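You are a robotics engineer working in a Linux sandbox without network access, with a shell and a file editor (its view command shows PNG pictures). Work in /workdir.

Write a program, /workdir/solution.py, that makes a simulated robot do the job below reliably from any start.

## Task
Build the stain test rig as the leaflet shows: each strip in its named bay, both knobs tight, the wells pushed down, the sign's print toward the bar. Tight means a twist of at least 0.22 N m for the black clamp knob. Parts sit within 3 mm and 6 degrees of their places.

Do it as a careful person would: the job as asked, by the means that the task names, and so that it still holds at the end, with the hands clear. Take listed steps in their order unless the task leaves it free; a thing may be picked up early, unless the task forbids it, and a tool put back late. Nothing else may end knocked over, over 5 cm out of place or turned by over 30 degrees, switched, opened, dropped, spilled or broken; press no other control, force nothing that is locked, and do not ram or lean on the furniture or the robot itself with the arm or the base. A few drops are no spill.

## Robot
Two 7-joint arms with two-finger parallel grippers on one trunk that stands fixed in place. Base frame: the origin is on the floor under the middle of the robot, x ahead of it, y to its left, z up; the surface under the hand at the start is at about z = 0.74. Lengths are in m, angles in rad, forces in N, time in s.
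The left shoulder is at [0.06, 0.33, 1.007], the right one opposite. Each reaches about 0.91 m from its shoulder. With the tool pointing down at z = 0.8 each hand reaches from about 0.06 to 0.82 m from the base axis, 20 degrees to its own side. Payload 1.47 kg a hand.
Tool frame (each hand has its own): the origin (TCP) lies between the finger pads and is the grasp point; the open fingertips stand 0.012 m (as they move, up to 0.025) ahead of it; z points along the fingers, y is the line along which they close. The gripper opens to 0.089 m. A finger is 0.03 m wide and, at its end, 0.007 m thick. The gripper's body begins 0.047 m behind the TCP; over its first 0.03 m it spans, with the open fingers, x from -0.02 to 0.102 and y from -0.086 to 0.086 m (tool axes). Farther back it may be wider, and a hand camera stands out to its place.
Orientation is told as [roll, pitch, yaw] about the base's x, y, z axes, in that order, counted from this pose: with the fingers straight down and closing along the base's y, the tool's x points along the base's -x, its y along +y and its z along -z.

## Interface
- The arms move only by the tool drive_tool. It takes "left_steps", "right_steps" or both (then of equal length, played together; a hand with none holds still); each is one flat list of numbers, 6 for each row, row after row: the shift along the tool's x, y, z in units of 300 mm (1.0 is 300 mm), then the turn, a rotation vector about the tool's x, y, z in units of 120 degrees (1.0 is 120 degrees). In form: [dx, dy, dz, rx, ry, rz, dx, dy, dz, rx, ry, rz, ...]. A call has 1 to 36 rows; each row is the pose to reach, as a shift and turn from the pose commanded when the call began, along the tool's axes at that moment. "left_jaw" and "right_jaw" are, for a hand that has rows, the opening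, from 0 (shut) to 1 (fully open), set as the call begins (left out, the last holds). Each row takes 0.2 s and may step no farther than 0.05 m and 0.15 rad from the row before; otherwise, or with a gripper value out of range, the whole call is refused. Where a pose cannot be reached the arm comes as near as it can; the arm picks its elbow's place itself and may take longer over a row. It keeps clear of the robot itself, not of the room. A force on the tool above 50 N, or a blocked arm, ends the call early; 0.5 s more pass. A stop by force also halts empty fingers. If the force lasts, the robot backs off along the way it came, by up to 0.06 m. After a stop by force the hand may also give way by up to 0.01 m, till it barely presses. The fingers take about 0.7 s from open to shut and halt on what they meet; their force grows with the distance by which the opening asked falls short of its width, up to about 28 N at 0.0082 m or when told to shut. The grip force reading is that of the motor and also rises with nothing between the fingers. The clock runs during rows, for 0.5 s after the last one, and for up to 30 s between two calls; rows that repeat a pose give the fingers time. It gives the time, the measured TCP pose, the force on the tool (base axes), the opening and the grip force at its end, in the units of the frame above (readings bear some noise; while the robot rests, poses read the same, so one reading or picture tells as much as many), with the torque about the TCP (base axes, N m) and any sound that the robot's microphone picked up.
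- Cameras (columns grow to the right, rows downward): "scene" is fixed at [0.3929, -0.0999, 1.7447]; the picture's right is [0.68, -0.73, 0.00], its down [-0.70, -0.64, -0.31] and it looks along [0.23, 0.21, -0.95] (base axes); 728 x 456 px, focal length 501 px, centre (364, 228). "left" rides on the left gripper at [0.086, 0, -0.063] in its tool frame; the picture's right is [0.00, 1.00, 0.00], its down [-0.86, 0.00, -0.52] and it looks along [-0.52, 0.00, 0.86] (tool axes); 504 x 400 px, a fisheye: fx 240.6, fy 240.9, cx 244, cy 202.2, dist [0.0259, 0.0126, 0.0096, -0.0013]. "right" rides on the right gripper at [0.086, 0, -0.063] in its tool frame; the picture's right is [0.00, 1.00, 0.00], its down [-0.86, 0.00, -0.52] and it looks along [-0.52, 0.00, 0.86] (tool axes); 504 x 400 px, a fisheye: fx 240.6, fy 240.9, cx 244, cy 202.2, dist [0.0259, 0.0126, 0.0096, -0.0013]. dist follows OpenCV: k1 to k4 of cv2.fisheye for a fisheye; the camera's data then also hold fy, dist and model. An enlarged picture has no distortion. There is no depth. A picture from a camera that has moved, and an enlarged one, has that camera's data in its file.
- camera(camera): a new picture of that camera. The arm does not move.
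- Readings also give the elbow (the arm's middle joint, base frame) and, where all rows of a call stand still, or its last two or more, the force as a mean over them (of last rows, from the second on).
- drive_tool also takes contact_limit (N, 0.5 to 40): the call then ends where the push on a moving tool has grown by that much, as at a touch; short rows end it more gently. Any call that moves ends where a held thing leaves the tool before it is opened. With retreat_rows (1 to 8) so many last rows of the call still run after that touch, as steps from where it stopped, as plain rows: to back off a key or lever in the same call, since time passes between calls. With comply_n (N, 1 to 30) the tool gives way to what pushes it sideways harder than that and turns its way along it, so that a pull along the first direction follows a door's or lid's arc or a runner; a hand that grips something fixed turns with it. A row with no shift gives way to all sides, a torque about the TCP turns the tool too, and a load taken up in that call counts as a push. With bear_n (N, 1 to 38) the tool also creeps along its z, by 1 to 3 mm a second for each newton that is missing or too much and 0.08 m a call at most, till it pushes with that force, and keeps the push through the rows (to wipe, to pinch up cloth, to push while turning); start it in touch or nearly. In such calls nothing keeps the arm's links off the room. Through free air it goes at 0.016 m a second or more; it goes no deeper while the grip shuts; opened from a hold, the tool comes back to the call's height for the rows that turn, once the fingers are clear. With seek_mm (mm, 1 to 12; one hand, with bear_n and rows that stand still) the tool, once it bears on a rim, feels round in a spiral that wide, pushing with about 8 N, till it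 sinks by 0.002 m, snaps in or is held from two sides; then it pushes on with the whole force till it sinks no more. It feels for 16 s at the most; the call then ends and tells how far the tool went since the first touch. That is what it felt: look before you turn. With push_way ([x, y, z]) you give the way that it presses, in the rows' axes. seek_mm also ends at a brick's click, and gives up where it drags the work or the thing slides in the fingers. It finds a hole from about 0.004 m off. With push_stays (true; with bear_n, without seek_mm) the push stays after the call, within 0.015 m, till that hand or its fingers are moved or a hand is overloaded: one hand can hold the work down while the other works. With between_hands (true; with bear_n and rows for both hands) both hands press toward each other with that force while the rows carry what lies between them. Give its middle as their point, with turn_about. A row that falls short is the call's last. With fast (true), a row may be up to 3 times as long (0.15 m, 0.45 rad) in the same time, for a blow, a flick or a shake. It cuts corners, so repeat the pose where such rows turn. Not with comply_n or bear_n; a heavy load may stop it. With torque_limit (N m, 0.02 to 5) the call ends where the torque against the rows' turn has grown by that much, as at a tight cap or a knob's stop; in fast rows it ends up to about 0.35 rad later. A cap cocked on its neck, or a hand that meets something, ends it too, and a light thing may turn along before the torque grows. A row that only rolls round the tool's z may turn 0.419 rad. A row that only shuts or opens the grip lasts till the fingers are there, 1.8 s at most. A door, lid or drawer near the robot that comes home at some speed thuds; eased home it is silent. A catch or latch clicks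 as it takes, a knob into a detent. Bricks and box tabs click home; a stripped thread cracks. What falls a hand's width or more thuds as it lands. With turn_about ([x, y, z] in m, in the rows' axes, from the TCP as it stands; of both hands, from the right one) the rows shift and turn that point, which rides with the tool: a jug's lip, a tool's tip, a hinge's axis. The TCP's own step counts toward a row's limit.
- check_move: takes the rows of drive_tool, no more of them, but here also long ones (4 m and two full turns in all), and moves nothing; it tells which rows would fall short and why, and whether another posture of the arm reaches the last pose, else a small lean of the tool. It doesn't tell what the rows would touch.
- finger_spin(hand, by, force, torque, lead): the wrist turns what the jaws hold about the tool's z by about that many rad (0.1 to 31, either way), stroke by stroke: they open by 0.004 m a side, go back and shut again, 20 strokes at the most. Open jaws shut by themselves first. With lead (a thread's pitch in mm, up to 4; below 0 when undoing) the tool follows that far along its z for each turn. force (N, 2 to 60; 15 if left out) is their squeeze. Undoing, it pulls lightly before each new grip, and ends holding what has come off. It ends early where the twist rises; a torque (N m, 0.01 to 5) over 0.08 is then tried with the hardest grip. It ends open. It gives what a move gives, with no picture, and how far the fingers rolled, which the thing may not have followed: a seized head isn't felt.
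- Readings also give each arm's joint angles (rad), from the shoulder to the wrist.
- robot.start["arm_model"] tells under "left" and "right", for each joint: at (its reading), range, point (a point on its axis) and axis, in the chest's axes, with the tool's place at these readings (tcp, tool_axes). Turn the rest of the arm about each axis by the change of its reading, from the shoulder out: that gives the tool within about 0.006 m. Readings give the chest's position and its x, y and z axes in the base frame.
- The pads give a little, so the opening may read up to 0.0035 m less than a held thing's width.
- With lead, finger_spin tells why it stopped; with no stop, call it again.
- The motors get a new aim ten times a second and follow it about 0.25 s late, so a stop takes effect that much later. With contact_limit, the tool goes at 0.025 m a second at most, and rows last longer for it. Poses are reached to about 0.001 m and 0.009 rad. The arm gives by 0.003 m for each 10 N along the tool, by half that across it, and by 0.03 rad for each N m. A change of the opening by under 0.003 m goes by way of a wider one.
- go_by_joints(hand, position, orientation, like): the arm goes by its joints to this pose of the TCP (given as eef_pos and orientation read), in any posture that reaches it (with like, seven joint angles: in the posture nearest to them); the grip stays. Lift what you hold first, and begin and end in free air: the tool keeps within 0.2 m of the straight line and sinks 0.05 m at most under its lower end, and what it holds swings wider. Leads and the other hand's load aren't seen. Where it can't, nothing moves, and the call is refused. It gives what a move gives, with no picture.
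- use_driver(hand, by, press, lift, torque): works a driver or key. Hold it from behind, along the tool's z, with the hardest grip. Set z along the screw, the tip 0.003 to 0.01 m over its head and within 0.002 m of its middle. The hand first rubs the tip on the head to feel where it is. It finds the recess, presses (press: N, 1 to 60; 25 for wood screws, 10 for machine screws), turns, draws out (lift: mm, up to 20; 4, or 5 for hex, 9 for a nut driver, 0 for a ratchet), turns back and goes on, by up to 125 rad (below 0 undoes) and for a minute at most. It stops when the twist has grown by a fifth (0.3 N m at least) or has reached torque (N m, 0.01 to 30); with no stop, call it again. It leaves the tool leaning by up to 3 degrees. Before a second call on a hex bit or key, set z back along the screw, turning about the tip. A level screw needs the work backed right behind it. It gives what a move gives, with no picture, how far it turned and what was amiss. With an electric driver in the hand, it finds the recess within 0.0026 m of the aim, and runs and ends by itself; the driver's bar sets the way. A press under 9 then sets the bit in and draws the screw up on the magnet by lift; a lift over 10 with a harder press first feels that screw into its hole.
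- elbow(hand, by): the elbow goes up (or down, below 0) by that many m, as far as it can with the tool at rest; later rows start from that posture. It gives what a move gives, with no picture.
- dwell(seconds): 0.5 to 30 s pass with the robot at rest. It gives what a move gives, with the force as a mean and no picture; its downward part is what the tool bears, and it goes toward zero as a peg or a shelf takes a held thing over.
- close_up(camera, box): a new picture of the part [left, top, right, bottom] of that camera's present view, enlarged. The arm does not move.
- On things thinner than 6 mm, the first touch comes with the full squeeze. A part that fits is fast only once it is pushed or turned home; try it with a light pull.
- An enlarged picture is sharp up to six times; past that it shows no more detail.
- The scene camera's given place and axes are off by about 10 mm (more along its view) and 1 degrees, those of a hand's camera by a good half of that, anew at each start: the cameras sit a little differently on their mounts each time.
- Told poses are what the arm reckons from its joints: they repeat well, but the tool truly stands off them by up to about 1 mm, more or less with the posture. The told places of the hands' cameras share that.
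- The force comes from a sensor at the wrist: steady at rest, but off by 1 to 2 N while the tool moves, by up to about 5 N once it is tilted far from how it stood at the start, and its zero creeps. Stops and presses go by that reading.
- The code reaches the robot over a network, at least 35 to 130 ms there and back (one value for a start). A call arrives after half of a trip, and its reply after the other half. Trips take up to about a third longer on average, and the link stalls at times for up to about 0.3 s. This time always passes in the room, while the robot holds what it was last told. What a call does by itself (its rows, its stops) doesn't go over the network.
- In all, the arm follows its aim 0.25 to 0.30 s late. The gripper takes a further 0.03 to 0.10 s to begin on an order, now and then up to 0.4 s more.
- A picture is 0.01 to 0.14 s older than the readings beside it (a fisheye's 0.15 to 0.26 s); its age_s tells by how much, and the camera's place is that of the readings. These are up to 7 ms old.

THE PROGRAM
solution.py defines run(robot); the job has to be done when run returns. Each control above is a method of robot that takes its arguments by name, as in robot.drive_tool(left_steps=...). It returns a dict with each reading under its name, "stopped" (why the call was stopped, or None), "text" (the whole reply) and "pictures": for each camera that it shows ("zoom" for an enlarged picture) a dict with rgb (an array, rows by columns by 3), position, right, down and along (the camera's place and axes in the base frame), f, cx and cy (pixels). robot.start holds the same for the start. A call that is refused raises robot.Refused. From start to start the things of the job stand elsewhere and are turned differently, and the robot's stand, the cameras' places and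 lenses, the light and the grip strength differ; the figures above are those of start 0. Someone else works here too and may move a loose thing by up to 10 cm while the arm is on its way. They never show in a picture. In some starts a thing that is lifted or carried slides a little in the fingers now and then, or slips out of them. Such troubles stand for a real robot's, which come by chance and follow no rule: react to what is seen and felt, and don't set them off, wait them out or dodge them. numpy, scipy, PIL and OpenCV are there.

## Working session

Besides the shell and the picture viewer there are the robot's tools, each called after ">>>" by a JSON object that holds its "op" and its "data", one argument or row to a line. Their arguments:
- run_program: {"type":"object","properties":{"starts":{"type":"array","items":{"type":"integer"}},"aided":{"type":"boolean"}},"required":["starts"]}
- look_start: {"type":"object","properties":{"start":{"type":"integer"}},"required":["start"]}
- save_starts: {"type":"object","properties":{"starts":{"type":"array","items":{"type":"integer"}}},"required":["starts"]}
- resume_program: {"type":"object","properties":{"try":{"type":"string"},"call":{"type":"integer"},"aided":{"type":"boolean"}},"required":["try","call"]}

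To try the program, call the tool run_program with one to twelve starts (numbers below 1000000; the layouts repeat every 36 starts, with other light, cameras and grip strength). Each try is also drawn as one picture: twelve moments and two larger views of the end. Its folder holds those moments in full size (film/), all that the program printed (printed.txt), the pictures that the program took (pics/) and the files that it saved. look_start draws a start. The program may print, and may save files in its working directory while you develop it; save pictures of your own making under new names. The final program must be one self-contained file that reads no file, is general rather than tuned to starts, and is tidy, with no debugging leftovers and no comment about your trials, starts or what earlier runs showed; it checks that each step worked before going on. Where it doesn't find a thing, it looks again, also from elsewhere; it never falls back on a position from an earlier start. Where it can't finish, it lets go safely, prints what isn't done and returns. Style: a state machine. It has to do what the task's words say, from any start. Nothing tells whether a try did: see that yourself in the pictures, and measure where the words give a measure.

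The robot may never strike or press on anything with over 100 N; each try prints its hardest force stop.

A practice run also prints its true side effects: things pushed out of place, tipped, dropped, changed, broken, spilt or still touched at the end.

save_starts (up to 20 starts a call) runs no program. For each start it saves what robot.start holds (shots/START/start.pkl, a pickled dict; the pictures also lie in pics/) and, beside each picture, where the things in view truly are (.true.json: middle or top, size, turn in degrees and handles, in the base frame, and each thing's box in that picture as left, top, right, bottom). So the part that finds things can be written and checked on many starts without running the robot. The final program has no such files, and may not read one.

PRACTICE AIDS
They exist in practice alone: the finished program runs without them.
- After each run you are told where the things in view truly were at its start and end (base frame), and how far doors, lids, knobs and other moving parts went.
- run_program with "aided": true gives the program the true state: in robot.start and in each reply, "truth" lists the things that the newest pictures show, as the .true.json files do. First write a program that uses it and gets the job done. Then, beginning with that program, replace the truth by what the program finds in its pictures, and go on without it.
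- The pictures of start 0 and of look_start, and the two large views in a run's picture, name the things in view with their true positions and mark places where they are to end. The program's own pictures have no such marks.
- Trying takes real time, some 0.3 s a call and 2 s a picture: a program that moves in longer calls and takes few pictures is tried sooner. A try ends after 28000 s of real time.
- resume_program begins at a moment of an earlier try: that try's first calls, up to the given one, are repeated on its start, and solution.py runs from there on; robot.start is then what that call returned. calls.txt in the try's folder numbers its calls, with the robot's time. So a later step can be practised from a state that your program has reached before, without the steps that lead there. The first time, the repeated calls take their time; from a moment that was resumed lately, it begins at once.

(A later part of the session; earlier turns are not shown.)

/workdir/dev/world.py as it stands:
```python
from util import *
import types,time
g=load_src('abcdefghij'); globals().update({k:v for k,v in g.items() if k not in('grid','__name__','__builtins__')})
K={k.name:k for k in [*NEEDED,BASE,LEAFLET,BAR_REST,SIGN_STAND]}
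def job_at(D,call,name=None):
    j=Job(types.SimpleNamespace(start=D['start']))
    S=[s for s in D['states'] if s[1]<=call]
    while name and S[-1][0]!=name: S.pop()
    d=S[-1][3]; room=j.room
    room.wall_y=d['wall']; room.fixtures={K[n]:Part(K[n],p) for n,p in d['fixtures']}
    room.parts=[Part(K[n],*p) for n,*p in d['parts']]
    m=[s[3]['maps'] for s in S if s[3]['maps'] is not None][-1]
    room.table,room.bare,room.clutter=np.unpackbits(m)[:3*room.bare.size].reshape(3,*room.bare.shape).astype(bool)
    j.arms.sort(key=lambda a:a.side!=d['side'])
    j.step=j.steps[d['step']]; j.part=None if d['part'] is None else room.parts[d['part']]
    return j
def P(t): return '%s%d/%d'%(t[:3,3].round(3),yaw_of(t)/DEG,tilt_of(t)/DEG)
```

```bash
cd /workdir && cat src/j_job.py
```

```text
# ------------------------------------------------------------------ looking

class Crew:
    """The two arms, of which one works while the other is parked, and their ways of looking at things."""

    def __init__(self, robot):
        link = Link(robot)
        self.room = Room()
        self.arms = [Arm(link, side, self.room) for side in ("left", "right")]

    @property
    def arm(self):
        return self.arms[0]

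    def use(self, arm):
        self.arms.sort(key=lambda other: other is not arm)
        self.arms[1].park()

    def use_nearest(self, place):
        self.use(min(self.arms, key=lambda arm: np.linalg.norm(place - arm.shoulder) + 0.1 * (arm is not self.arm)))

    def visit(self, stations):
        """Go to those of the stations that can be reached, and yield at each."""
        for station in stations:
            if station is not None and self.arm.can_hover(station):
                try:
                    self.arm.travel(station, FULL_OPEN)
                except NoWay:
                    continue
                yield

    def go_round(self, place, height):
        rolls = (-2.1, 0, 2.1) if self.arm.roll_of(self.arm.aim) < 0 else (2.1, 0, -2.1)
        return self.visit(self.arm.station(place, height, roll) for roll in rolls)

    def views_round(self, place, height):
        return [self.arm.look() for _ in self.go_round(place, height)]

    def close_view(self, kind, *poses):
        box = corners(np.minimum(kind.size + 0.016, 0.3))
        return self.arm.look(np.vstack([apply(at, box) for at in poses]))

    def close_views_round(self, part):
        """Enlarged views of a part from several sides, and whole ones from the same places."""
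        self.use_nearest(part.pose[:3, 3])
        views = [view for _ in self.go_round(part.pose[:3, 3], 0.08 + part.kind.size.max() / 4)
                 for view in (self.close_view(part.kind, part.pose), self.arm.look())]
        return views[::2], views[1::2]

    def face(self, kind, at):
        """Go where the camera looks at the front (-y) of a part."""
        stations = [self.arm.station(at[:3, 3], kind.size[2] / 2 + 0.07, roll) for roll in np.linspace(-2.7, 2.7, 13)]
        stations = [t for t in stations if t is not None]
        for _ in self.visit(sorted(stations, key=lambda t: unit((inv(at) @ t @ self.arm.camera)[:3, 3])[1])):
            return
        raise Trouble(f"there is no place from which to see the {kind.name}")

    def sweep(self, arm, x, yaw):
        """Views of this arm's half of the table."""
        self.use(arm)
        side = np.sign(arm.shoulder[1])
        axes = rot(Z * side * yaw) @ TOOL_DOWN @ rot(Y * 10 * DEG)
        views = [arm.look() for _ in self.visit(pose((x, side * y, 1.0), axes) for y in (0.08, 0.26))]
        if side > 0 and views:
            self.room.wall_y = find_wall(views)
        last = pose((x, min(side * 0.45, self.room.wall_y - 0.24), 0.97), axes)
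        return views + [arm.look() for _ in self.visit([last])]

    def calibrate(self, arm, height):
        self.use(arm)
        middle = self.room.rig[:3, 3]
        views = self.views_round(middle, height)
        views += [arm.look() for _ in self.visit([pose(0.12 * unit((arm.shoulder - middle) * (1, 1, 0))) @ arm.aim])]
        found = fit_mount(views, self.room.rig) if views else Fit(self.room.rig)
        if found.support < 0.75:
            arm.mount.fix = pose()
            raise Trouble(f"the {arm.side} camera's pictures of the rig do not agree")
        arm.mount.calibrated = True
        self.room.move_rig(found.pose)

    def screens(self, thing):
        """What may hide a thing from the camera, the hand's load included."""
        load = self.arm.load.shape.at(self.arm.tool) if self.arm.load else Shape()
        return self.room.solids(thing.pose, thing) + load.solids

    def refit_rig(self, views):
        """The rig's pose as these pictures show it, if they show enough of it."""
        room, found = self.room, Fit(self.room.rig)
        for doubt in (1.5, 5):
            if found.support < 0.75:
                found = max(fit(views, RIG_SHAPE, room.rig, spread(doubt, doubt, 0.6, 0.15, 0.15, doubt / 3),
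                                self.screens(room.fixtures[BASE]), 900),
                            found, key=lambda option: option.support + 0.05 * (option is found))
        if found.seen <= 0.05:
            return room.rig
        if found.support < 0.5:
            raise Trouble("the rig is not where it was")
        room.move_rig(found.pose)
        return found.pose


# ------------------------------------------------------------------ the job

TIGHT = 0.28                    # N m that a knob must resist, with a margin over the 0.22 that is asked
FIRM = 0.36                     # N m with which it is done up
KNOB_TRAVEL = 8.4 * MM          # a knob drops over its stud until it stands this far above the bar
PROUD = 2.6 * MM                # a part that stops this far short of its place has not gone in
TOUCH = 4.0                     # N
PUSH = 10.0                     # N
PATIENCE = 24                   # setbacks in one step before it is given up
FAULTS = (Trouble, ArithmeticError, LookupError, ValueError, cv2.error)     # a sum may fail on an odd picture


@dataclass(eq=False)
class Step:
    """One part's place on the rig, and the part once it is there."""
    name: str
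    kind: Kind
    place: np.ndarray
    part: Part = None
    setbacks: int = 0


def leaflet_steps():
    bar_top = STRIP[2] + BAR[2]
    return ([Step(f"{name} strip in its bay", STRIPS[name], shift(x, ROW_Y, STRIP[2] / 2))
             for name, x in BAY_X.items()]
            + [Step("clamp bar on the studs", CLAMP_BAR, shift(0, ROW_Y, bar_top - BAR[2] / 2))]
            + [Step(f"knob {n} tight", CLAMP_KNOB, shift(x, ROW_Y, bar_top + KNOB[2] / 2))
               for n, x in enumerate(STUD_X, 1)]
            + [Step(f"well down on the {name} strip", STAIN_WELL, shift(x, ROW_Y, STRIP[2] + WELL[2] / 2))
               for name, x in BAY_X.items()]
            + [Step("sign in its slot, print toward the bar", TEST_SIGN, shift(0, SLOT_Y, SIGN[2] / 2))])


class State(Enum):
    SURVEY = auto()         # look over the whole table
    CHOOSE = auto()         # take the leaflet's next step and plan its move
    SEARCH = auto()         # look for a lost part, one stretch of the table at a time
    EXAMINE = auto()        # see from close by how a part lies
    APPROACH = auto()       # go over the part and see that it is still there
    DRAG = auto()           # slide the part away from what leaves no room for a grip
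    GRASP = auto()
    SET_DOWN = auto()       # put the part on a free spot, for a better grip
    HAND_OVER = auto()      # pass the part to the other hand, for a better grip
    CARRY = auto()
    SEAT = auto()           # line the part up with its place and lower it in
    TIGHTEN = auto()
    CHECK = auto()          # see that the part sits as it should
    INSPECT = auto()        # see that all of them still do
    RECOVER = auto()        # empty the hand after a trouble
    FINISH = auto()         # clear the hands and report
    END = auto()


class Job(Crew):
    """The state machine. Each state is the method of its name, which returns the next state."""

    def __init__(self, robot):
        super().__init__(robot)
        self.steps = leaflet_steps()
        self.step = self.steps[0]
        self.part = self.move = None
        self.purpose = State.CARRY      # the state that carries out the move
        self.misses = 0
        self.viewpoints = itertools.cycle([(0.58, 90 * DEG, 0.15), (0.46, 60 * DEG, 0.16), (0.64, 115 * DEG, 0.14)])
        self.hunt = None

    def run(self):
        state = State.SURVEY
        while state is not State.END:
            try:
                state = getattr(self, state.name.lower())()
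            except FAULTS as trouble:
                print(f"{self.step.name}, {state.name.lower()}: {trouble}")
                self.step.setbacks += 1
                state = State.RECOVER
            if self.step.setbacks >= PATIENCE and state is not State.END:
                state = State.FINISH

    @property
    def kind(self):
        return self.step.kind

    @property
    def goal(self):
        return self.room.rig @ self.step.place

    @property
    def gripped_squarely(self):
        return self.move.grip in self.kind.grips

    # measuring

    def measure_hold(self, view):
        """See how the part sits in the fingers, in which it may have slid."""
        arm = self.arm
        across = np.abs(arm.load.pose[1, :3]) > 0.7
        shape, found = self.move.grip.shape or self.kind.shape, Fit(None)
        for slide, sag in ((1.5, 0), (6, 0), (6, 8), (10, 16)):
            doubt = spread(*np.where(across, 0.7, min(slide, 6)), *np.where(across, slide, 0.3))
            guess = arm.tool @ pose(-sag * MM * arm.tool[2, :3] * (1, 0, 1)) @ arm.load.pose
            found = max(fit([view], shape, guess, doubt), found,
                        key=lambda option: option.support + 0.06 * (option is found))
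        if found.support < 0.56 or not self.holding():
            raise Trouble(f"the {self.kind.name} does not sit in the fingers as it did")
        self.part.pose, arm.load.pose = found.pose, inv(arm.tool) @ found.pose

    def line_up(self):
        """Measure the held part and its place in the same pictures; returns the pose to set it at."""
        views = [self.close_view(self.kind, self.arm.tool @ self.arm.load.pose, self.goal), self.arm.look()]
        self.measure_hold(views[0])
        rig = self.refit_rig(views)
        if self.kind is STAIN_WELL:
            bar = next(step for step in self.steps if step.kind is CLAMP_BAR)
            holes = fit(views, CLAMP_BAR.shape, rig @ bar.place, spread(1, 1, 0.6, 0.1, 0.1, 0.3),
                        self.screens(bar.part), 1200)
            if holes.support > 0.6:
                rig = holes.pose @ inv(bar.place)
        goal = level(*(rig @ self.step.place)[:3, 3], yaw_of(rig))
        return min((goal @ twin for twin in self.kind.twins),
                   key=lambda end: angle_between(end, self.part.pose))

    def seated(self, part, goal, views):
        """The pose at which the pictures show the part in its place, or None."""
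        kind = part.kind
        tip = min(2.5, 0.15 / kind.size.max())
        found = fit(views, kind.shape, goal, spread(1.2, 1.2, 2.5, tip, tip, 10 if kind.round else 1),
                    self.room.solids(goal, part), 500)
        return found.pose if found.support > 0.45 and in_place(kind, found.pose, goal) else None

    # handling

    def holding(self):
        if self.arm.load is None:
            return False
        width = self.move.grip.width
        least = max(width - 0.008, 0.4 * width) if self.gripped_squarely else 0.4 * self.kind.size.min()
        return least < self.arm.opening < width + 0.008

    def let_go(self):
        self.part.pose = self.arm.tool @ self.arm.load.pose
        self.room.parts.append(self.part)
        self.arm.load = None
        self.arm.jaws(self.arm.opening + RELEASE)

    def put_down(self, end):
        self.arm.travel(self.arm.cruising(end @ inv(self.arm.load.pose)))
        self.lower(end)

    def put_aside(self):
        """Put the held part on a free spot or, if the arm finds no way to one, on whatever is below it."""
        for end in Planner(self.arms, self.room, self.part, self.goal).asides(self.arm):
            try:
                return self.put_down(end)
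            except NoWay:
                continue
        held = self.arm.tool @ self.arm.load.pose
        return self.lower(shift(*held[:2, 3], TABLE_Z) @ grounded(self.kind, held))

    def lower(self, end):
        arm = self.arm
        tool = end @ inv(arm.load.pose)
        if not arm.touch(shift(z=STRAIGHT_DOWN) @ tool, TOUCH):
            arm.touch(shift(z=-8 * MM) @ tool, TOUCH)
        self.let_go()
        arm.rise(0.07)

    def forget(self):
        """Take the part as lost, so that it is looked for afresh."""
        self.room.parts.remove(self.part)
        if self.part.sure or self.hunt is None:
            self.hunt = Hunt(self.room, self.kind, self.part.pose)
        self.part = None

    def done(self):
        self.part.pose, self.part.built_in = self.goal, True
        self.step.part, self.part, self.hunt = self.part, None, None
        self.room.picks.clear()
        print(f"done: {self.step.name}")

    # states

    def survey(self):
        room, (x, yaw, height) = self.room, next(self.viewpoints)
        views = [view for arm in list(self.arms) for view in self.sweep(arm, x, yaw)]
        found = find_rig(views, room.built_in())
        if found.support < 0.6:
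            raise Trouble("the rig's base is not in sight")
        room.move_rig(found.pose)
        for arm in list(self.arms):
            if not arm.mount.calibrated:
                room.map_bounds(views)
                self.calibrate(arm, height)
        room.map_bounds(views)
        room.find_laid_out(views)
        room.map_clutter(views, room.table)
        self.hunt = None
        return State.CHOOSE

    def choose(self):
        self.part = None
        if all(step.part for step in self.steps):
            return State.INSPECT
        self.step = next(step for step in self.steps if not step.part)
        kind, goal = self.kind, self.goal
        for self.part in sorted(self.room.loose(kind), key=lambda part: apart(part.pose, goal)):
            at = self.part.pose
            if not self.part.sure:
                return State.EXAMINE
            if kind is CLAMP_KNOB and in_place(kind, at, shift(z=KNOB_TRAVEL / 2) @ goal, 7 * MM, 12 * DEG):
                return State.TIGHTEN
            if in_place(kind, at, goal, 2.5 * MM, 3 * DEG):
                self.done()
                return State.CHOOSE
            planner = Planner(self.arms, self.room, self.part, goal)
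            for self.purpose, plan in ((State.CARRY, partial(planner.first_move, at, 0)),
                                       (State.SET_DOWN, partial(planner.first_move, at, 1)),
                                       (State.SET_DOWN, partial(planner.first_move, at, 2)),
                                       (State.SET_DOWN, planner.pinch_move),
                                       (State.DRAG, planner.drag_move)):
                self.move = plan()
                if self.move:
                    return State.APPROACH
        if self.part is None:
            self.hunt = self.hunt or Hunt(self.room, kind, self.room.rig)
            return State.SEARCH
        self.step.setbacks += PATIENCE // 4
        raise Trouble(f"no grip on the {kind.name} is within reach")

    def search(self):
        hunt, lead = self.hunt, self.hunt.next_lead()
        if lead is not None:
            self.part = Part(self.kind, lead, sure=False)
            self.room.parts.append(self.part)
            return State.EXAMINE
        if not hunt.lookouts:
            self.step.setbacks += PATIENCE // 2
            raise Trouble(f"no {self.kind.name} is in sight")
        place = hunt.lookouts.pop(0)
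        self.use_nearest(place)
        views = self.views_round(place, 0.19)
        if views and apart(self.room.rig, pose(place)) < SEARCH_RADIUS:
            self.refit_rig(views)
        hunt.scan(views, place, SEARCH_RADIUS, (hunt.last_seen, self.goal))
        return State.SEARCH

    def examine(self):
        room, part, kind = self.room, self.part, self.kind
        enlarged, whole = self.close_views_round(part)
        found = pin_down(enlarged, kind, part.pose, room.solids(part.pose, part))
        if found.support < 0.6 or not has_colour(whole, kind, found.pose):
            self.forget()
            self.hunt.scan(whole, part.pose[:3, 3], 0.04 + kind.size.max() / 3)
            return State.SEARCH
        part.pose, part.sure = settled(kind, found.pose), True
        room.note_holder(part)
        room.map_clutter(whole, room.table & room.around(part.pose[:3, 3], 0.15))
        return State.CHOOSE

    def approach(self):
        move, part, kind = self.move, self.part, self.kind
        self.use(move.arm)
        if kind is TEST_SIGN:
            self.face(kind, part.pose)
        else:
            self.arm.travel(self.arm.raised(move.pick, 0.075), move.opening)
        views, solids = [self.close_view(kind, move.start)], self.room.solids(move.start, part)
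        doubt = resting_doubt(move.start, 3, 0.6, 2 if kind is TEST_SIGN else 0.3, 0.25 / kind.size.max())
        found = fit(views, kind.shape, move.start, doubt, solids, 400)
        if found.support < 0.55:
            raise Trouble(f"the {kind.name} is not where it was seen")
        move.start = settled(kind, found.pose)
        part.pose = right_way_round(views, kind, move.start, solids)
        if not in_place(kind, part.pose, move.start):
            self.step.setbacks += 1
            return State.EXAMINE
        if kind is TEST_SIGN:
            self.arm.travel(self.arm.raised(move.pick, 0.06), move.opening)
        self.arm.glide(self.arm.raised(move.pick, 0.06))
        self.room.picks.append(move.pick)
        return State.DRAG if self.purpose is State.DRAG else State.GRASP

    def drag(self):
        arm, move = self.arm, self.move
        if not arm.touch(shift(z=-0.012) @ move.pick, TOUCH):
            raise Trouble(f"the fingers did not meet the {self.kind.name}")
        arm.wipe(DRAG * unit((move.end - move.start)[:3, 3] * (1, 1, 0)), 0.6 * PUSH)
        arm.rise(0.07)
        self.part.pose = move.end
        self.step.setbacks += 1
        self.forget()
        return State.SEARCH

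    def grasp(self):
        arm, move, tool = self.arm, self.move, self.move.pick
        if arm.drive([arm.raised(tool, up) for up in np.r_[np.linspace(0.056, 0, 15), 0]], contact_limit=TOUCH):
            raise Trouble("the fingers met something on their way down")
        if lies_low(self.kind, move.start):
            arm.touch(shift(z=-0.01) @ tool, TOUCH, MM)
            arm.glide(shift(z=tip_depth(move.grip.width) - tip_depth(move.opening) - 0.5 * MM) @ arm.aim)
        arm.jaws(move.grip.width - move.grip.squeeze)
        held = inv(arm.tool) @ move.start
        held[1, 3] = inv(move.hold)[1, 3]
        arm.load = Part(self.kind, held)
        self.room.parts.remove(self.part)
        if not self.holding():
            raise Trouble(f"the fingers closed to {arm.opening / MM:.0f} mm")
        if arm.rise(STRAIGHT_DOWN, 5 * MM, contact_limit=2 * PUSH):
            self.let_go()
            raise Trouble(f"the {self.kind.name} is stuck")
        self.misses = 0
        return State.HAND_OVER if move.then else self.purpose

    def set_down(self):
        if self.gripped_squarely:
            self.measure_hold(self.close_view(self.kind, self.arm.tool @ self.arm.load.pose))
        self.put_down(self.move.end)
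        self.step.setbacks += 1
        self.forget()
        return State.SEARCH

    def hand_over(self):
        (giver, taker), then = self.arms, self.move.then
        giver.travel(self.move.end @ self.move.hold)
        try:
            taker.travel(then.pick @ shift(z=-0.1), then.opening)
            self.measure_hold(self.close_view(self.kind, self.move.end))
            if not in_place(self.kind, self.part.pose, then.start, 0.015, 12 * DEG):
                raise Trouble(f"the {self.kind.name} has slid too far to be handed over")
            tool = self.part.pose @ then.hold
            taker.glide(tool @ shift(z=-0.045))
            if taker.touch(tool, TOUCH):
                raise Trouble("the other hand met something on its way")
            taker.jaws(0)
            if abs(taker.opening - then.grip.width) > then.grip.width / 2:
                raise Trouble(f"the other hand closed to {taker.opening / MM:.0f} mm")
            giver.load, taker.load = None, Part(self.kind, inv(then.hold))
            self.arms, self.move = [taker, giver], then
        finally:
            self.arms[1].withdraw()
        return State.CARRY

    def carry(self):
        self.arm.travel(self.arm.cruising(self.move.end @ self.move.hold))
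        self.move.end = self.line_up()
        return State.SEAT

    def seat(self):
        arm, kind = self.arm, self.kind
        tool = self.move.end @ inv(arm.load.pose)
        if clearance(arm, tool, arm.opening + RELEASE / 2, self.room.points(tool[:3, 3], self.part)) < MM:
            raise Trouble(f"the {kind.name} has slid so far that the hand has no room")
        hover = shift(z=kind.entry + 0.012) @ tool
        arm.glide(shift(z=max(0.0, (arm.aim - hover)[2, 3])) @ hover)
        if arm.touch(hover, TOUCH):
            raise Trouble(f"the {kind.name} met something above its place")
        self.move.end = self.line_up()
        stop = KNOB_TRAVEL if kind is CLAMP_KNOB else 0.0
        tool = shift(z=stop) @ self.move.end @ inv(arm.load.pose)
        arm.glide(shift(z=kind.entry - stop + 5 * MM) @ tool, step=4 * MM)
        arm.touch(shift(z=-4 * MM) @ tool, TOUCH, 2 * MM)
        if (arm.tool - tool)[2, 3] > PROUD:
            arm.seek(PUSH)
        if (arm.tool - tool)[2, 3] > PROUD:
            arm.rise(max(4 * MM, (hover - arm.aim)[2, 3]), 4 * MM)
            self.misses += 1
            if self.misses == 5:
                raise Trouble(f"the {kind.name} does not go in")
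            return State.SEAT
        if kind in (STAIN_WELL, TEST_SIGN):
            arm.touch(shift(z=-8 * MM) @ arm.aim, PUSH, MM)
        self.let_go()
        arm.rise(0.07)
        return State.TIGHTEN if kind is CLAMP_KNOB else State.CHECK

    def tighten(self):
        place = self.goal[:3, 3] + (KNOB_TRAVEL + 2 * MM - KNOB[2] / 2 + tip_depth(KNOB[0])) * Z
        if self.arm.posture(self.arm.pose_at(place + STRAIGHT_DOWN * Z, 0)) is None:
            self.use(self.arms[1])
        arm = self.arm
        tool = arm.pose_at(place, np.clip(arm.roll_of(arm.aim), -2.5, 2.5))
        arm.travel(arm.raised(tool, STRAIGHT_DOWN), KNOB[0] + 0.016)
        if arm.touch(tool, TOUCH):
            raise Trouble("the fingers met something on their way down")
        total, tight = 0.0, False
        while not tight:
            if total * THREAD_PITCH / (2 * np.pi) > 1.5 * KNOB_TRAVEL:
                raise Trouble("the knob turns without getting tight")
            arm.glide(tool)
            rolled, tight = arm.spin(15, TIGHT)
            total += max(rolled, 3)
            if arm.opening < 0.8 * KNOB[0]:
                raise Trouble("the knob is not on its stud")
        arm.spin(0.5, FIRM)
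        if not arm.spin(1.0, TIGHT)[1]:
            raise Trouble("the knob has not stayed tight")
        arm.rise(0.07)
        return State.CHECK

    def check(self):
        part, kind = self.part, self.kind
        if kind is TEST_SIGN:
            self.face(kind, self.goal)
        part.pose = self.goal
        views = [self.close_view(kind, self.goal), self.arm.look()]
        at = self.seated(part, self.refit_rig(views) @ self.step.place, views[:1])
        if at is None or not in_place(kind, at, right_way_round(views, kind, at, self.room.solids(at, part))):
            raise Trouble(f"the {kind.name} does not sit as it should")
        self.done()
        return State.CHOOSE

    def inspect(self):
        rig = self.room.rig
        views = [self.close_view(BASE, shift(z=0.02) @ rig) for _ in self.go_round(rig[:3, 3], 0.17)]
        self.refit_rig(views)
        doubtful = [step for step in self.steps if self.seated(step.part, step.part.pose, views) is None
                    and self.seated(step.part, step.part.pose, self.close_views_round(step.part)[0]) is None]
        for step in doubtful:
            step.part.built_in = step.part.sure = False
            step.part, step.setbacks = None, step.setbacks + PATIENCE // 4
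        clamped = any(step.kind in (CLAMP_BAR, *STRIPS.values()) for step in doubtful)
        return State.CHOOSE if doubtful and not clamped else State.FINISH

    def recover(self):
        if self.holding():
            self.put_aside()
        elif self.arm.load is not None:
            self.let_go()
        if self.part is None:
            return State.SURVEY
        self.forget()
        return State.SEARCH

    def finish(self):
        for clear_up in (self.recover, self.arms[0].park, self.arms[1].park):
            try:
                clear_up()
            except FAULTS as trouble:
                print(f"while clearing the hands: {trouble}")
        left = [step.name for step in self.steps if step.part is None]
        print("Not done: " + "; ".join(left) if left else "The rig is built.")
        return State.END


def run(robot):
    Job(robot).run()
```

```bash
cd /workdir && cat src/f_find.py && cat dev/v12.py && cat dev/hook.py && ls
```

```text
# ------------------------------------------------------------------ finding things

CELL = 3 * MM


def nearest(views, place, count):
    """The views that show a place from closest by."""
    showing = [view for view in views if view.shows(np.array([place]))[0]]
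    return sorted(showing, key=lambda view: np.linalg.norm(view.eye - place))[:count]


def find_rig(views, built_in):
    """The rig, by the pattern of its dark fences and slot."""
    step, best = 2.5 * MM, Fit(pose())
    ground = flat_grid(WORK_LOW, WORK_HIGH, step, TABLE_Z + PLATE[2] + 3 * MM)
    window = flat_grid((-0.125, -0.125), (0.126, 0.126), step, 2 * MM)
    drawn = cv2.GaussianBlur(hidden(100 * Z, window, RIG_SHAPE.solids).astype(np.float32), (0, 0), 1.2)
    drawn -= cv2.GaussianBlur(drawn, (0, 0), 5)
    middle = (len(drawn) - 1) / 2
    for view in views:
        light = tints(view.colours(view.project(ground)))[..., 2]
        dark = np.minimum(cv2.morphologyEx(light, cv2.MORPH_BLACKHAT, np.ones((11, 11))), 0.8)
        matches = []
        for yaw in range(0, 360, 4):
            turned = cv2.warpAffine(drawn, cv2.getRotationMatrix2D((middle, middle), yaw, 1), drawn.shape)
            _, score, _, (j, i) = cv2.minMaxLoc(cv2.filter2D(dark, -1, turned))
            matches.append((score, *ground[i, j, :2], TABLE_Z + PLATE[2], yaw * DEG))
        guess = level(*max(matches)[1:])
        for start in (guess, guess @ level(0, 2 * ROW_Y, 0, np.pi)):
            best = max(best, sight_rig(view, start, RIG_SHAPE + built_in), key=lambda f: f.support * min(f.seen, 0.7))
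    return best


def likely_places(views, kind, ground, allowed, count):
    """Places on the ground above which a patch of the kind's colour and size stands out."""
    marks = np.vstack([apply(spin @ kind.laid_out, kind.marks) for spin in spins(48)])
    edges = (np.arange(-14, 16) - 0.5) * CELL
    patch = np.histogram2d(marks[:, 0], marks[:, 1], (edges, edges))[0]
    like = likeness(views, kind.colour, ground + Z * marks[:, 2].mean())
    width = np.median(kind.size) / CELL
    blob = (cv2.filter2D(like, -1, patch / patch.sum()) - ndimage.gaussian_filter(like, width)) * allowed
    peaks = (blob == ndimage.maximum_filter(blob, int(1.5 * width))) & (blob > 0.04)
    return ground[peaks][np.argsort(-blob[peaks])[:count]]


def cover(views, kind, start, places, turns):
    """The pose near `start`, spread so along and about the room's axes, that lies most on its colour."""
    dice, scale = np.random.default_rng(0), np.r_[places, turns]
    best = np.zeros((1, 6))
    for width, count in ((1.0, 900), (0.3, 300), (0.12, 300), (0.04, 200)):
        tries = np.vstack([best, best[dice.integers(len(best), size=count)]
                           + dice.normal(0, width, (count, 6)) * scale])
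        axes = Rotation.from_euler("xyz", tries[:, 3:]).as_matrix() @ start[:3, :3]
        points = kind.marks @ axes.transpose(0, 2, 1) + (start[:3, 3] + tries[:, :3])[:, None]
        order = np.argsort(-likeness(views, kind.colour, points).mean(1))
        best = tries[order[:8]]
        scale[5] = min(scale[5], 0.6)
    return pose(start[:3, 3] + best[0, :3], axes[order[0]])


def resting_doubt(at, across, up, tip, yaw):
    """The spread of a pose of which one axis stands upright."""
    upright = np.abs(at[2, :3]) == np.abs(at[2, :3]).max()
    return spread(*np.where(upright, up, across), *np.where(upright, yaw, tip))


def merit(views, kind, found):
    """How well a fitted pose agrees with the pictures' edges and colours, from 0 to 1."""
    around = found.pose[:3, 3] + ring(kind.size.max() / 2 + 0.025)
    contrast = (likeness(views, kind.colour, apply(found.pose, kind.marks)).mean()
                - np.quantile(likeness(views, kind.colour, around), 0.4))
    return found.support * np.clip(contrast / 0.6, 0, 1) * min(1.0, found.seen / 0.4)


def right_way_round(views, kind, at, solids):
    """Of the poses with this outline, the one that has its badge where the pictures show it.

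    Where they do not tell, it is the one that is upright, or else the given one.
    """
    def evidence(t):
        total = 0.002 * t[2, 2] + 0.001 * t[:3, 0] @ at[:3, 0]
        hiding, pairs = solids + kind.shape.at(t).solids, apply(t, [kind.badge.points, kind.badge.beside])
        for view in views:
            seen = view.shows(pairs, hiding).all(0)
            if seen.mean() > 0.14:
                pixels = view.project(pairs[:, seen])
                on, off = tints(view.colours(pixels))
                contrast = np.maximum((on - off) @ kind.badge.tone, 0).mean()
                area = np.sqrt(abs(np.linalg.det(np.cov(pixels.reshape(-1, 2).T))))
                total += (min(contrast, 1.0) - 0.2) * area * seen.mean()
        return total

    if kind.badge is None or evidence(at) > 0.5:
        return at
    return max((at @ t for t in kind.badge.lookalikes), key=evidence)


def identify(views, kind, place, solids):
    """The best pose of a part of this kind that is laid out on the place, with its merit for support."""
    views, reach = nearest(views, place + 0.02 * Z, 3), kind.size.max() / 4
    if not views:
        return Fit(pose(place))
    guess = cover(views, kind, pose(place) @ kind.laid_out, (reach, reach, 0), (0, 0, 3))
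    doubts = (resting_doubt(guess, across, 0.7, 0.5, 0.3 / kind.size.max()) for across in (3, 7))
    fits = (fit(views, kind.shape, guess, doubt, solids, 160) for doubt in doubts)
    return best_of(Fit(found.pose, merit(views, kind, found)) for found in fits)


def find_leaflet(views):
    starts = (level(x, y, TABLE_Z, -np.pi / 2) for x in (0.79, 0.85) for y in (-0.2, 0, 0.2))
    guesses = (cover(views, LEAFLET, start, (0.015, 0.08, 0), (0, 0, 0.08)) for start in starts)
    fits = (fit(views, LEAFLET.shape, guess, spread(8, 6, 1, 0.5, 0.1, 2)) for guess in guesses)
    return max(fits, key=lambda f: f.support * likeness(views, LEAFLET.colour, apply(f.pose, LEAFLET.marks)).mean())


def find_wall(views):
    """Where the table ends on the left."""
    ground = flat_grid((0.35, 0.3), (0.8, 1.0), CELL, TABLE_Z)
    table = np.quantile(likeness(views, ((0, 0, 0), (0.15, 0.2, 1.0)), ground), 0.8, axis=0)
    return ground[0, np.argmax(np.r_[table[:-1], 0] < 0.5), 1]


from world import *
for p in sorted(glob.glob('/workdir/runs/023_start*'))+['/workdir/runs/022_start16']:
    D=loadrun(g,p); S=D['states']; o=[]
    for a in S:
        if a[0]=='check' and a[3]['step'] in(3,4,5,9):
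            j=job_at(D,a[1],'check'); at=j.goal; solids=j.room.solids(at,j.part)
            o.append(int(in_place(j.kind,at,right_way_round(D['views'][a[2]:a[2]+2],j.kind,at,solids))))
    print(p[-8:],o)

# ---- dev hook
import pickle,time,sys,copy,traceback
np.set_printoptions(precision=4,suppress=True,linewidth=220)
_LOG=open('trace.txt','w'); _VIEWS=[]; _J=[]; _STATES=[]; _N=[0]
def _w(*a): print(*a,file=_LOG,flush=True)
_print=print
def print(*a,**k):
    if k or not str(a[0]).startswith('done'): _print(*a,**k)
    if not k: _print('>>',*a,file=_LOG)
_look=Arm.look
def _look2(self,points=None):
    v=_look(self,points); v.n=len(_VIEWS); d={k:x for k,x in v.__dict__.items() if k not in('mount','likenesses')}
    d['rgb']=cv2.imencode('.png',v.rgb)[1]; _VIEWS.append((sys._getframe(2).f_code.co_name,self.side,d,self.tool)); return v
Arm.look=_look2
_fit=fit
def fit(views,shape,guess,doubt,solids=(),count=300):
    f=_fit(views,shape,guess,doubt,solids,count); fr=sys._getframe(1)
    while fr.f_code.co_name.startswith('<'): fr=fr.f_back
    if 'self' in fr.f_locals and isinstance(fr.f_locals['self'],Job) or fr.f_code.co_name=='pin_down':
        d=inv(guess)@f.pose; n=[k.name for k in NEEDED if k.shape is shape]
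        _w('    fit',fr.f_code.co_name,n[0] if n else 'rig','v',[v.n for v in views],'sup %.2f seen %.2f'%(f.support,f.seen),(d[:3,3]*1e3).round(1),(rotvec(d)/DEG).round(1))
    return f
def _P(t): return '%s%d/%d'%(t[:3,3].round(3),yaw_of(t)/DEG,tilt_of(t)/DEG)
_ff=find_fallen
def find_fallen(*a):
    r=_ff(*a); _w('    fallen',*['%.2f%s'%(f.support,_P(f.pose)) for f in r[:3]]); return r
_call=Link.call
def _call2(self,control,**a):
    r=_call(self,control,**a); _N[0]+=1
    if r.get('stopped') or r.get('heard') or control=='finger_spin':
        h=_J[0].arm.side; _w('    call',_N[0],control,'t',r.get('clock'),str(r.get('stopped'))[:70],'HEARD %s'%r['heard'] if r.get('heard') else '',r.get('fingers rolled',''),r.get(h+'_eef_pos'),r.get(h+'_wrist_force'),r.get(h+'_grip_width'))
    return r
Link.call=_call2
_drv=Arm.drive
def _drv2(self,poses,*a,**k):
    r=_drv(self,poses,*a,**k); e=(self.tool-self.aim)[:3,3]
    if np.linalg.norm(e)>1.6e-3: _w('    off aim',sys._getframe(1).f_code.co_name,_N[0],(e*1e3).round(1),self.read('wrist_force'))
    return r
Arm.drive=_drv2
def _wrap(name):
    f=getattr(Job,name)
    def g(self):
        _J[:]=[self]; t=time.process_time(); room=self.room; _w(name.upper(),'call',_N[0],'view',len(_VIEWS),self.arm.side,self.arm.tool[:3,3],self.arm.opening)
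        _STATES.append((name,_N[0],len(_VIEWS),dict(wall=room.wall_y,fixtures=[(k.name,p.pose) for k,p in room.fixtures.items()],parts=[(p.kind.name,p.pose,p.built_in,p.sure) for p in room.parts],part=room.parts.index(self.part) if self.part in room.parts else None,side=self.arm.side,maps=np.packbits([room.table,room.bare,room.clutter]) if name in('choose','search') else None,last=self.hunt and self.hunt.last_seen,step=self.steps.index(self.step),truth=self.arm.link.readings.get('truth'),load=self.arm.load and self.arm.load.pose,tool=self.arm.tool)))
        pt=self.part
        try: r=f(self)
        except Trouble: raise
        except Exception: print('CRASH',traceback.format_exc()[-700:]); raise
        if name=='survey': _w('    wall %.3f'%room.wall_y,'rig',_P(room.rig),*[p.kind.name[:5]+_P(p.pose)+'?'*(not p.sure) for p in room.parts if not p.built_in],'cpu %.0f'%(time.process_time()-t))
        if name=='examine': _w('    ->',_P(pt.pose),'sure' if pt.sure and pt in room.parts else 'MISTAKEN')
        if name=='choose' and r is State.APPROACH: m=self.move; _w('    plan',m.arm.side,('relay' if self.gripped_squarely else 'pinch') if self.purpose is State.SET_DOWN else 'DRAG' if self.purpose is State.DRAG else 'offer' if m.then else '','slants %.0f %.0f'%(slant(m.start@m.hold)/DEG,slant(m.end@m.hold)/DEG),'open %.0f cost %.2f'%(m.opening*1e3,m.cost),_P(m.start),_P(m.end),'cpu %.1f'%(time.process_time()-t))
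        return r
    setattr(Job,name,g)
for _s in State:
    if _s is not State.END: _wrap(_s.name.lower())
def _dump(j,robot): pickle.dump(dict(log=_VIEWS,states=_STATES,start={k:v for k,v in robot.start.items()},truth=None,fix={a.side:a.mount.fix for a in j.arms}),open('log.pkl','wb'))
def run(robot):
    j=Job(robot)
    try: j.run()
    finally: _dump(j,robot)
dev
last.sh
mk.sh
pics
runs
shots
solution.py
src
src_v1
src_v2
start0
view
```

```bash
cd /workdir && cat src/d_kit.py
```

```text
# ------------------------------------------------------------------ the kit
# Each part's frame is at its middle. The rig's is in the middle of its plate's top face, with
# x along the row of bays and y from the labels to the sign's slot.

TABLE_Z = 0.74
WORK_LOW, WORK_HIGH = (0.15, -0.8), (1.05, 0.8)     # corners of the area in which parts are sought
PLATE = np.array([330, 160, 15]) * MM
STRIP = np.array([50, 90, 25]) * MM
BAR = np.array([320, 46, 10]) * MM
KNOB = np.array([36, 36, 22]) * MM
WELL = np.array([30, 30, 36]) * MM
SIGN = np.array([80, 3, 60]) * MM
BOARD = np.array([420, 3, 290]) * MM
BOARD_LEAN = 23.4 * DEG
HOLDER_HEIGHT = 12 * MM         # the bar's rest and the sign's stand
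ROW_Y, SLOT_Y, SLOT_DEPTH = -5 * MM, 68 * MM, 11 * MM
BAY_PITCH = 76 * MM
BAY_X = {"plastic": -BAY_PITCH, "pine": 0.0, "composite": BAY_PITCH}
STUD_X = (-140 * MM, 140 * MM)
THREAD_PITCH = 1.25 * MM


def rig_shape():
    def fence(inner, start, end):
        section = ((0, 0), (5, 0), (5, 5.6), (2.5, 5.6), (0, 3.5))
        return np.array([(a, inner + u, z) for a in (start, end) for u, z in section]) * MM

    fences = [fence(46, -25, 25) * (1, s, 1) for s in (-1, 1)]
    fences += [fence(26, 29, 45)[:, [1, 0, 2]] * (r, s, 1) for r in (-1, 1) for s in (-1, 1)]
    bay = together(solid(f, DARK, creases=False) for f in fences)
    slot = solid(corners((91 * MM, 16 * MM, SLOT_DEPTH), (0, SLOT_Y, SLOT_DEPTH / 2)), DARK, False)
    stud = (lathe(np.array([(9, 0), (9, 25)]) * MM, count=20)
            + lathe(np.array([(3.95, 25), (3.95, 49.2), (3, 51)]) * MM, count=20))
    return (slot + together(bay.at(shift(x, ROW_Y)) for x in BAY_X.values())
            + together(stud.at(shift(x, ROW_Y)) for x in STUD_X))


def bar_shape():
    holes = [(x, 15.5 * MM) for x in BAY_X.values()] + [(x, 4.7 * MM) for x in STUD_X]
    return solid(corners(BAR), RED) + together(bore(r, BAR[2] / 2).at(shift(x)) for x, r in holes)


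def sign_on_edge():
    """Seen along its faces, the sign shows its pose by its corners, whose short edges therefore count many times."""
    edges = SIGN_SHAPE.edges[SIGN_SHAPE.edges[:, 0, 1] != SIGN_SHAPE.edges[:, 1, 1]]
    edges[:, :2, 1] /= 2
    return SIGN_SHAPE + Shape(np.tile(edges, (14, 1, 1)))


def blocks(*boxes):
    """A shape of boxes, each given by its size and middle in mm."""
    return together(solid(corners(size, middle) * MM) for size, middle in boxes)


@dataclass(eq=False)
class Grip:
    """A line along which the fingers can close on a part, and the box of it that their pads can touch."""
    line: np.ndarray
    patch: np.ndarray
    centre: tuple = (0.0, 0.0, 0.0)
    squeeze: float = np.inf     # the jaws are told to close by this much more than its width
    shape: Shape = None         # what the hand's camera is to look for, if not the part's usual shape

    @property
    def width(self):
        return self.patch @ self.line


@dataclass(eq=False)
class Badge:
    """What tells a part's sides or ends: at many of these points a tone is stronger than just beside."""
    points: np.ndarray
    beside: np.ndarray
    tone: np.ndarray
    lookalikes: list            # the changes of pose that leave its outline much the same


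@dataclass(eq=False)
class Kind:
    """What is known of a kind of part."""
    name: str
    size: np.ndarray
    shape: Shape
    colour: tuple = None
    marks: np.ndarray = None    # points that have that colour
    rests: list = None          # how it can lie on a level face at z = 0, the handiest first
    twins: list = None          # the turns that leave it as it was
    grips: list = None          # the usual one first
    keep_free: float = 0.0      # the fingers stay this far above its foot
    entry: float = 0.0          # it meets the rig this far above its place
    holder: "Kind" = None       # what it is laid out on
    badge: Badge = None

    @property
    def round(self):
        return self.size[0] == self.size[1]

    @property
    def laid_out(self):
        return shift(z=HOLDER_HEIGHT if self.holder else 0.0) @ self.rests[0]

    @property
    def levers(self):
        """How far it reaches out from each of its axes."""
        return np.array([max(np.delete(self.size, k)) / 2 for k in range(3)])

    @property
    def any_side_colour(self):
        """Its colour in whatever light a side of it may catch."""
        return self.colour[0], tuple(1.7 * np.array(self.colour[1]))

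    @cached_property
    def skin(self):
        return self.shape.skin(12 * MM if self.size.max() > 0.4 else 5 * MM)


def spins(count):
    return [turn(Z * 2 * np.pi * k / count) for k in range(count)]


def either_way_up(twins):
    return twins + [t @ turn(X * np.pi) for t in twins]


def lying(size, tip=(0, 0, 0)):
    """A box of that size tipped by so many degrees, on a level face at z = 0."""
    tipped = turn(np.multiply(tip, DEG))
    return shift(z=-apply(tipped, corners(size))[:, 2].min()) @ tipped


def strip_kind(name, colour):
    return Kind(f"{name} strip", STRIP, solid(corners(STRIP - 0.6 * MM)), colour,
                lattice(STRIP - 4 * MM, step=18 * MM),
                [lying(STRIP), lying(STRIP, TOPPLE * Y), lying(STRIP, 90 * X), lying(STRIP, 90 * Y)],
                either_way_up(spins(2)), [Grip(X, STRIP), Grip(Z, STRIP)], keep_free=8 * MM, entry=6 * MM)


TOPPLE = 44                     # degrees from flat at which a part that is let go falls flat
RIG_SHAPE = rig_shape()
SIGN_SHAPE = solid(corners(SIGN), YELLOW, creases=False)
BASE = Kind("base", PLATE, RIG_SHAPE + solid(corners(PLATE, -Z * PLATE[2] / 2)))
BAR_REST = Kind("bar's rest", np.array([232, 60, 12]) * MM, blocks(
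    ((208, 14, 6), (0, 0, 3)), ((12, 60, 12), (-110, 0, 6)), ((12, 60, 12), (110, 0, 6))))
SIGN_STAND = Kind("sign's stand", np.array([100, 50, 24]) * MM, blocks(
    ((100, 50, 12), (0, 0, 6)), ((91, 6, 12), (0, -5, 18)), ((91, 6, 12), (0, 5, 18))))
TABLE_COLOUR = ((0, 0, -0.1), (0.06, 0.07, 0.3))
STRIPS = {"plastic": strip_kind("plastic", ((0.11, 0.15, -0.15), (0.065, 0.075, 0.5))),
          "pine": strip_kind("pine", ((0.26, 0.47, 0.1), (0.1, 0.17, 0.4))),
          "composite": strip_kind("composite", ((0.4, 0.45, -0.85), (0.16, 0.22, 0.5)))}
BAR_ENDS = np.array(list(itertools.product((-155, 155), range(-18, 19, 4), (-5, 5)))) * MM
CLAMP_BAR = Kind(
    "clamp bar", BAR, bar_shape(), ((1.0, 0.33, -0.9), (0.42, 0.3, 0.8)),
    np.array([(side * x, y, 3) for side in (-1, 1) for x in (21, 55, 97, 125, 150, 157)
              for y in (-20, -5, 5, 20)]) * MM,
    [lying(BAR), lying(BAR, TOPPLE * X), lying(BAR, 90 * X)],
    either_way_up(spins(2)), [Grip(Y, BAR), Grip(Z, BAR), Grip(Y, BAR, 0.068 * X), Grip(Y, BAR, 0.122 * X)],
    keep_free=2 * MM, entry=26 * MM, holder=BAR_REST,
    badge=Badge(BAR_ENDS, BAR_ENDS * (1.13, 1, 0), np.array([0.8, -0.3, 0]),
                [shift(bays * BAY_PITCH) for bays in (0, -1, 1, -2, 2)]))
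CLAMP_KNOB = Kind(
    "knob", KNOB,
    (lathe([(18 * MM, -3 * MM), (18 * MM, 11 * MM)], DARK, 12).at(turn(Z * 15 * DEG))
     + lathe([(9.6 * MM, -11 * MM), (9.6 * MM, -3 * MM)], count=20)
     + bore(4.2 * MM, 11 * MM) + bore(4.2 * MM, -11 * MM)),
    ((0.05, 0.04, -0.95), (0.15, 0.2, 0.43)), np.vstack([ring(15 * MM, z, 12) for z in (0, 9 * MM)]),
    [lying(KNOB), lying(KNOB - 1.2 * MM, 90 * X), lying(KNOB, 180 * X)],
    spins(12), [Grip(X, np.array([34.8, 9, 14]) * MM, 4 * MM * Z), Grip(Z, np.array([16, 16, 22]) * MM)],
    keep_free=5 * MM, entry=16 * MM,
    badge=Badge(np.vstack([ring(7 * MM, -11 * MM, 12), ring(9.6 * MM, -8 * MM, 12)]),
                np.vstack([ring(15 * MM, -3 * MM, 12), ring(18 * MM, 4 * MM, 12)]), 0.6 * Y,
                [pose(), shift(z=8 * MM) @ turn(X * np.pi)]))
STAIN_WELL = Kind(
    "well", WELL,
    lathe([(15 * MM, -18 * MM), (15 * MM, 18 * MM)]) + bore(12 * MM, 18 * MM) + bore(12 * MM, -18 * MM),
    ((0.05, 0.06, 0.58), (0.08, 0.1, 0.3)), ring(13.5 * MM, 17.5 * MM, 20), [lying(WELL), lying(WELL, 90 * X)],
    either_way_up(spins(12)), [Grip(X, np.array([30, 6, 36]) * MM), Grip(Z, np.array([22, 22, 36]) * MM)],
    keep_free=16 * MM, entry=10 * MM)
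HEADLINE = lattice((58, 0, 8), (0, -1.5, 18), 2) * MM
TEST_SIGN = Kind(
    "sign", SIGN, SIGN_SHAPE, ((0.25, 1.25, 0.0), (0.14, 0.42, 0.7)),
    lattice((SIGN - 4 * MM) * (1, 0, 1), step=14 * MM),
    [lying(SIGN), lying(SIGN, 90 * Y), lying(SIGN, -90 * X), lying(SIGN, 90 * X)],
    spins(1), [Grip(Y, SIGN, shape=sign_on_edge()), Grip(X, SIGN, squeeze=2.5 * MM), Grip(Z, SIGN, squeeze=2.5 * MM)],
    keep_free=28 * MM, entry=SLOT_DEPTH, holder=SIGN_STAND,
    badge=Badge(HEADLINE - MM * X, HEADLINE + MM * X, -5 * Z, either_way_up(spins(2))))
LEANING = turn(-X * BOARD_LEAN) @ shift(z=BOARD[2] / 2)
LEAFLET = Kind(
    "leaflet", BOARD, solid(corners(BOARD), creases=False).at(LEANING), ((0.08, 0.12, 0.3), (0.08, 0.1, 0.3)),
    apply(LEANING, lattice((0.41, 0, 0.016), -0.132 * Z, 16 * MM)))
NEEDED = {CLAMP_BAR: 1, TEST_SIGN: 1, **dict.fromkeys(STRIPS.values(), 1), STAIN_WELL: 3, CLAMP_KNOB: 2}


@dataclass(eq=False)
class Part:
    kind: Kind
    pose: np.ndarray
    built_in: bool = False
    sure: bool = True           # false until a part that was only glimpsed is seen from close by

    @property
    def shape(self):
        return self.kind.shape.at(self.pose)

    @property
    def skin(self):
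        return apply(self.pose, self.kind.skin)


def in_place(kind, at, goal, distance=2.8 * MM, angle=5 * DEG):
    """Whether a part is at its goal, whichever of its like sides it shows."""
    errors = [inv(goal) @ at @ twin for twin in kind.twins]
    turned = min(tilt_of(error) if kind.round else np.linalg.norm(rotvec(error)) for error in errors)
    return max(apart(at, goal), abs(at[2, 3] - goal[2, 3])) < distance and turned < angle
```

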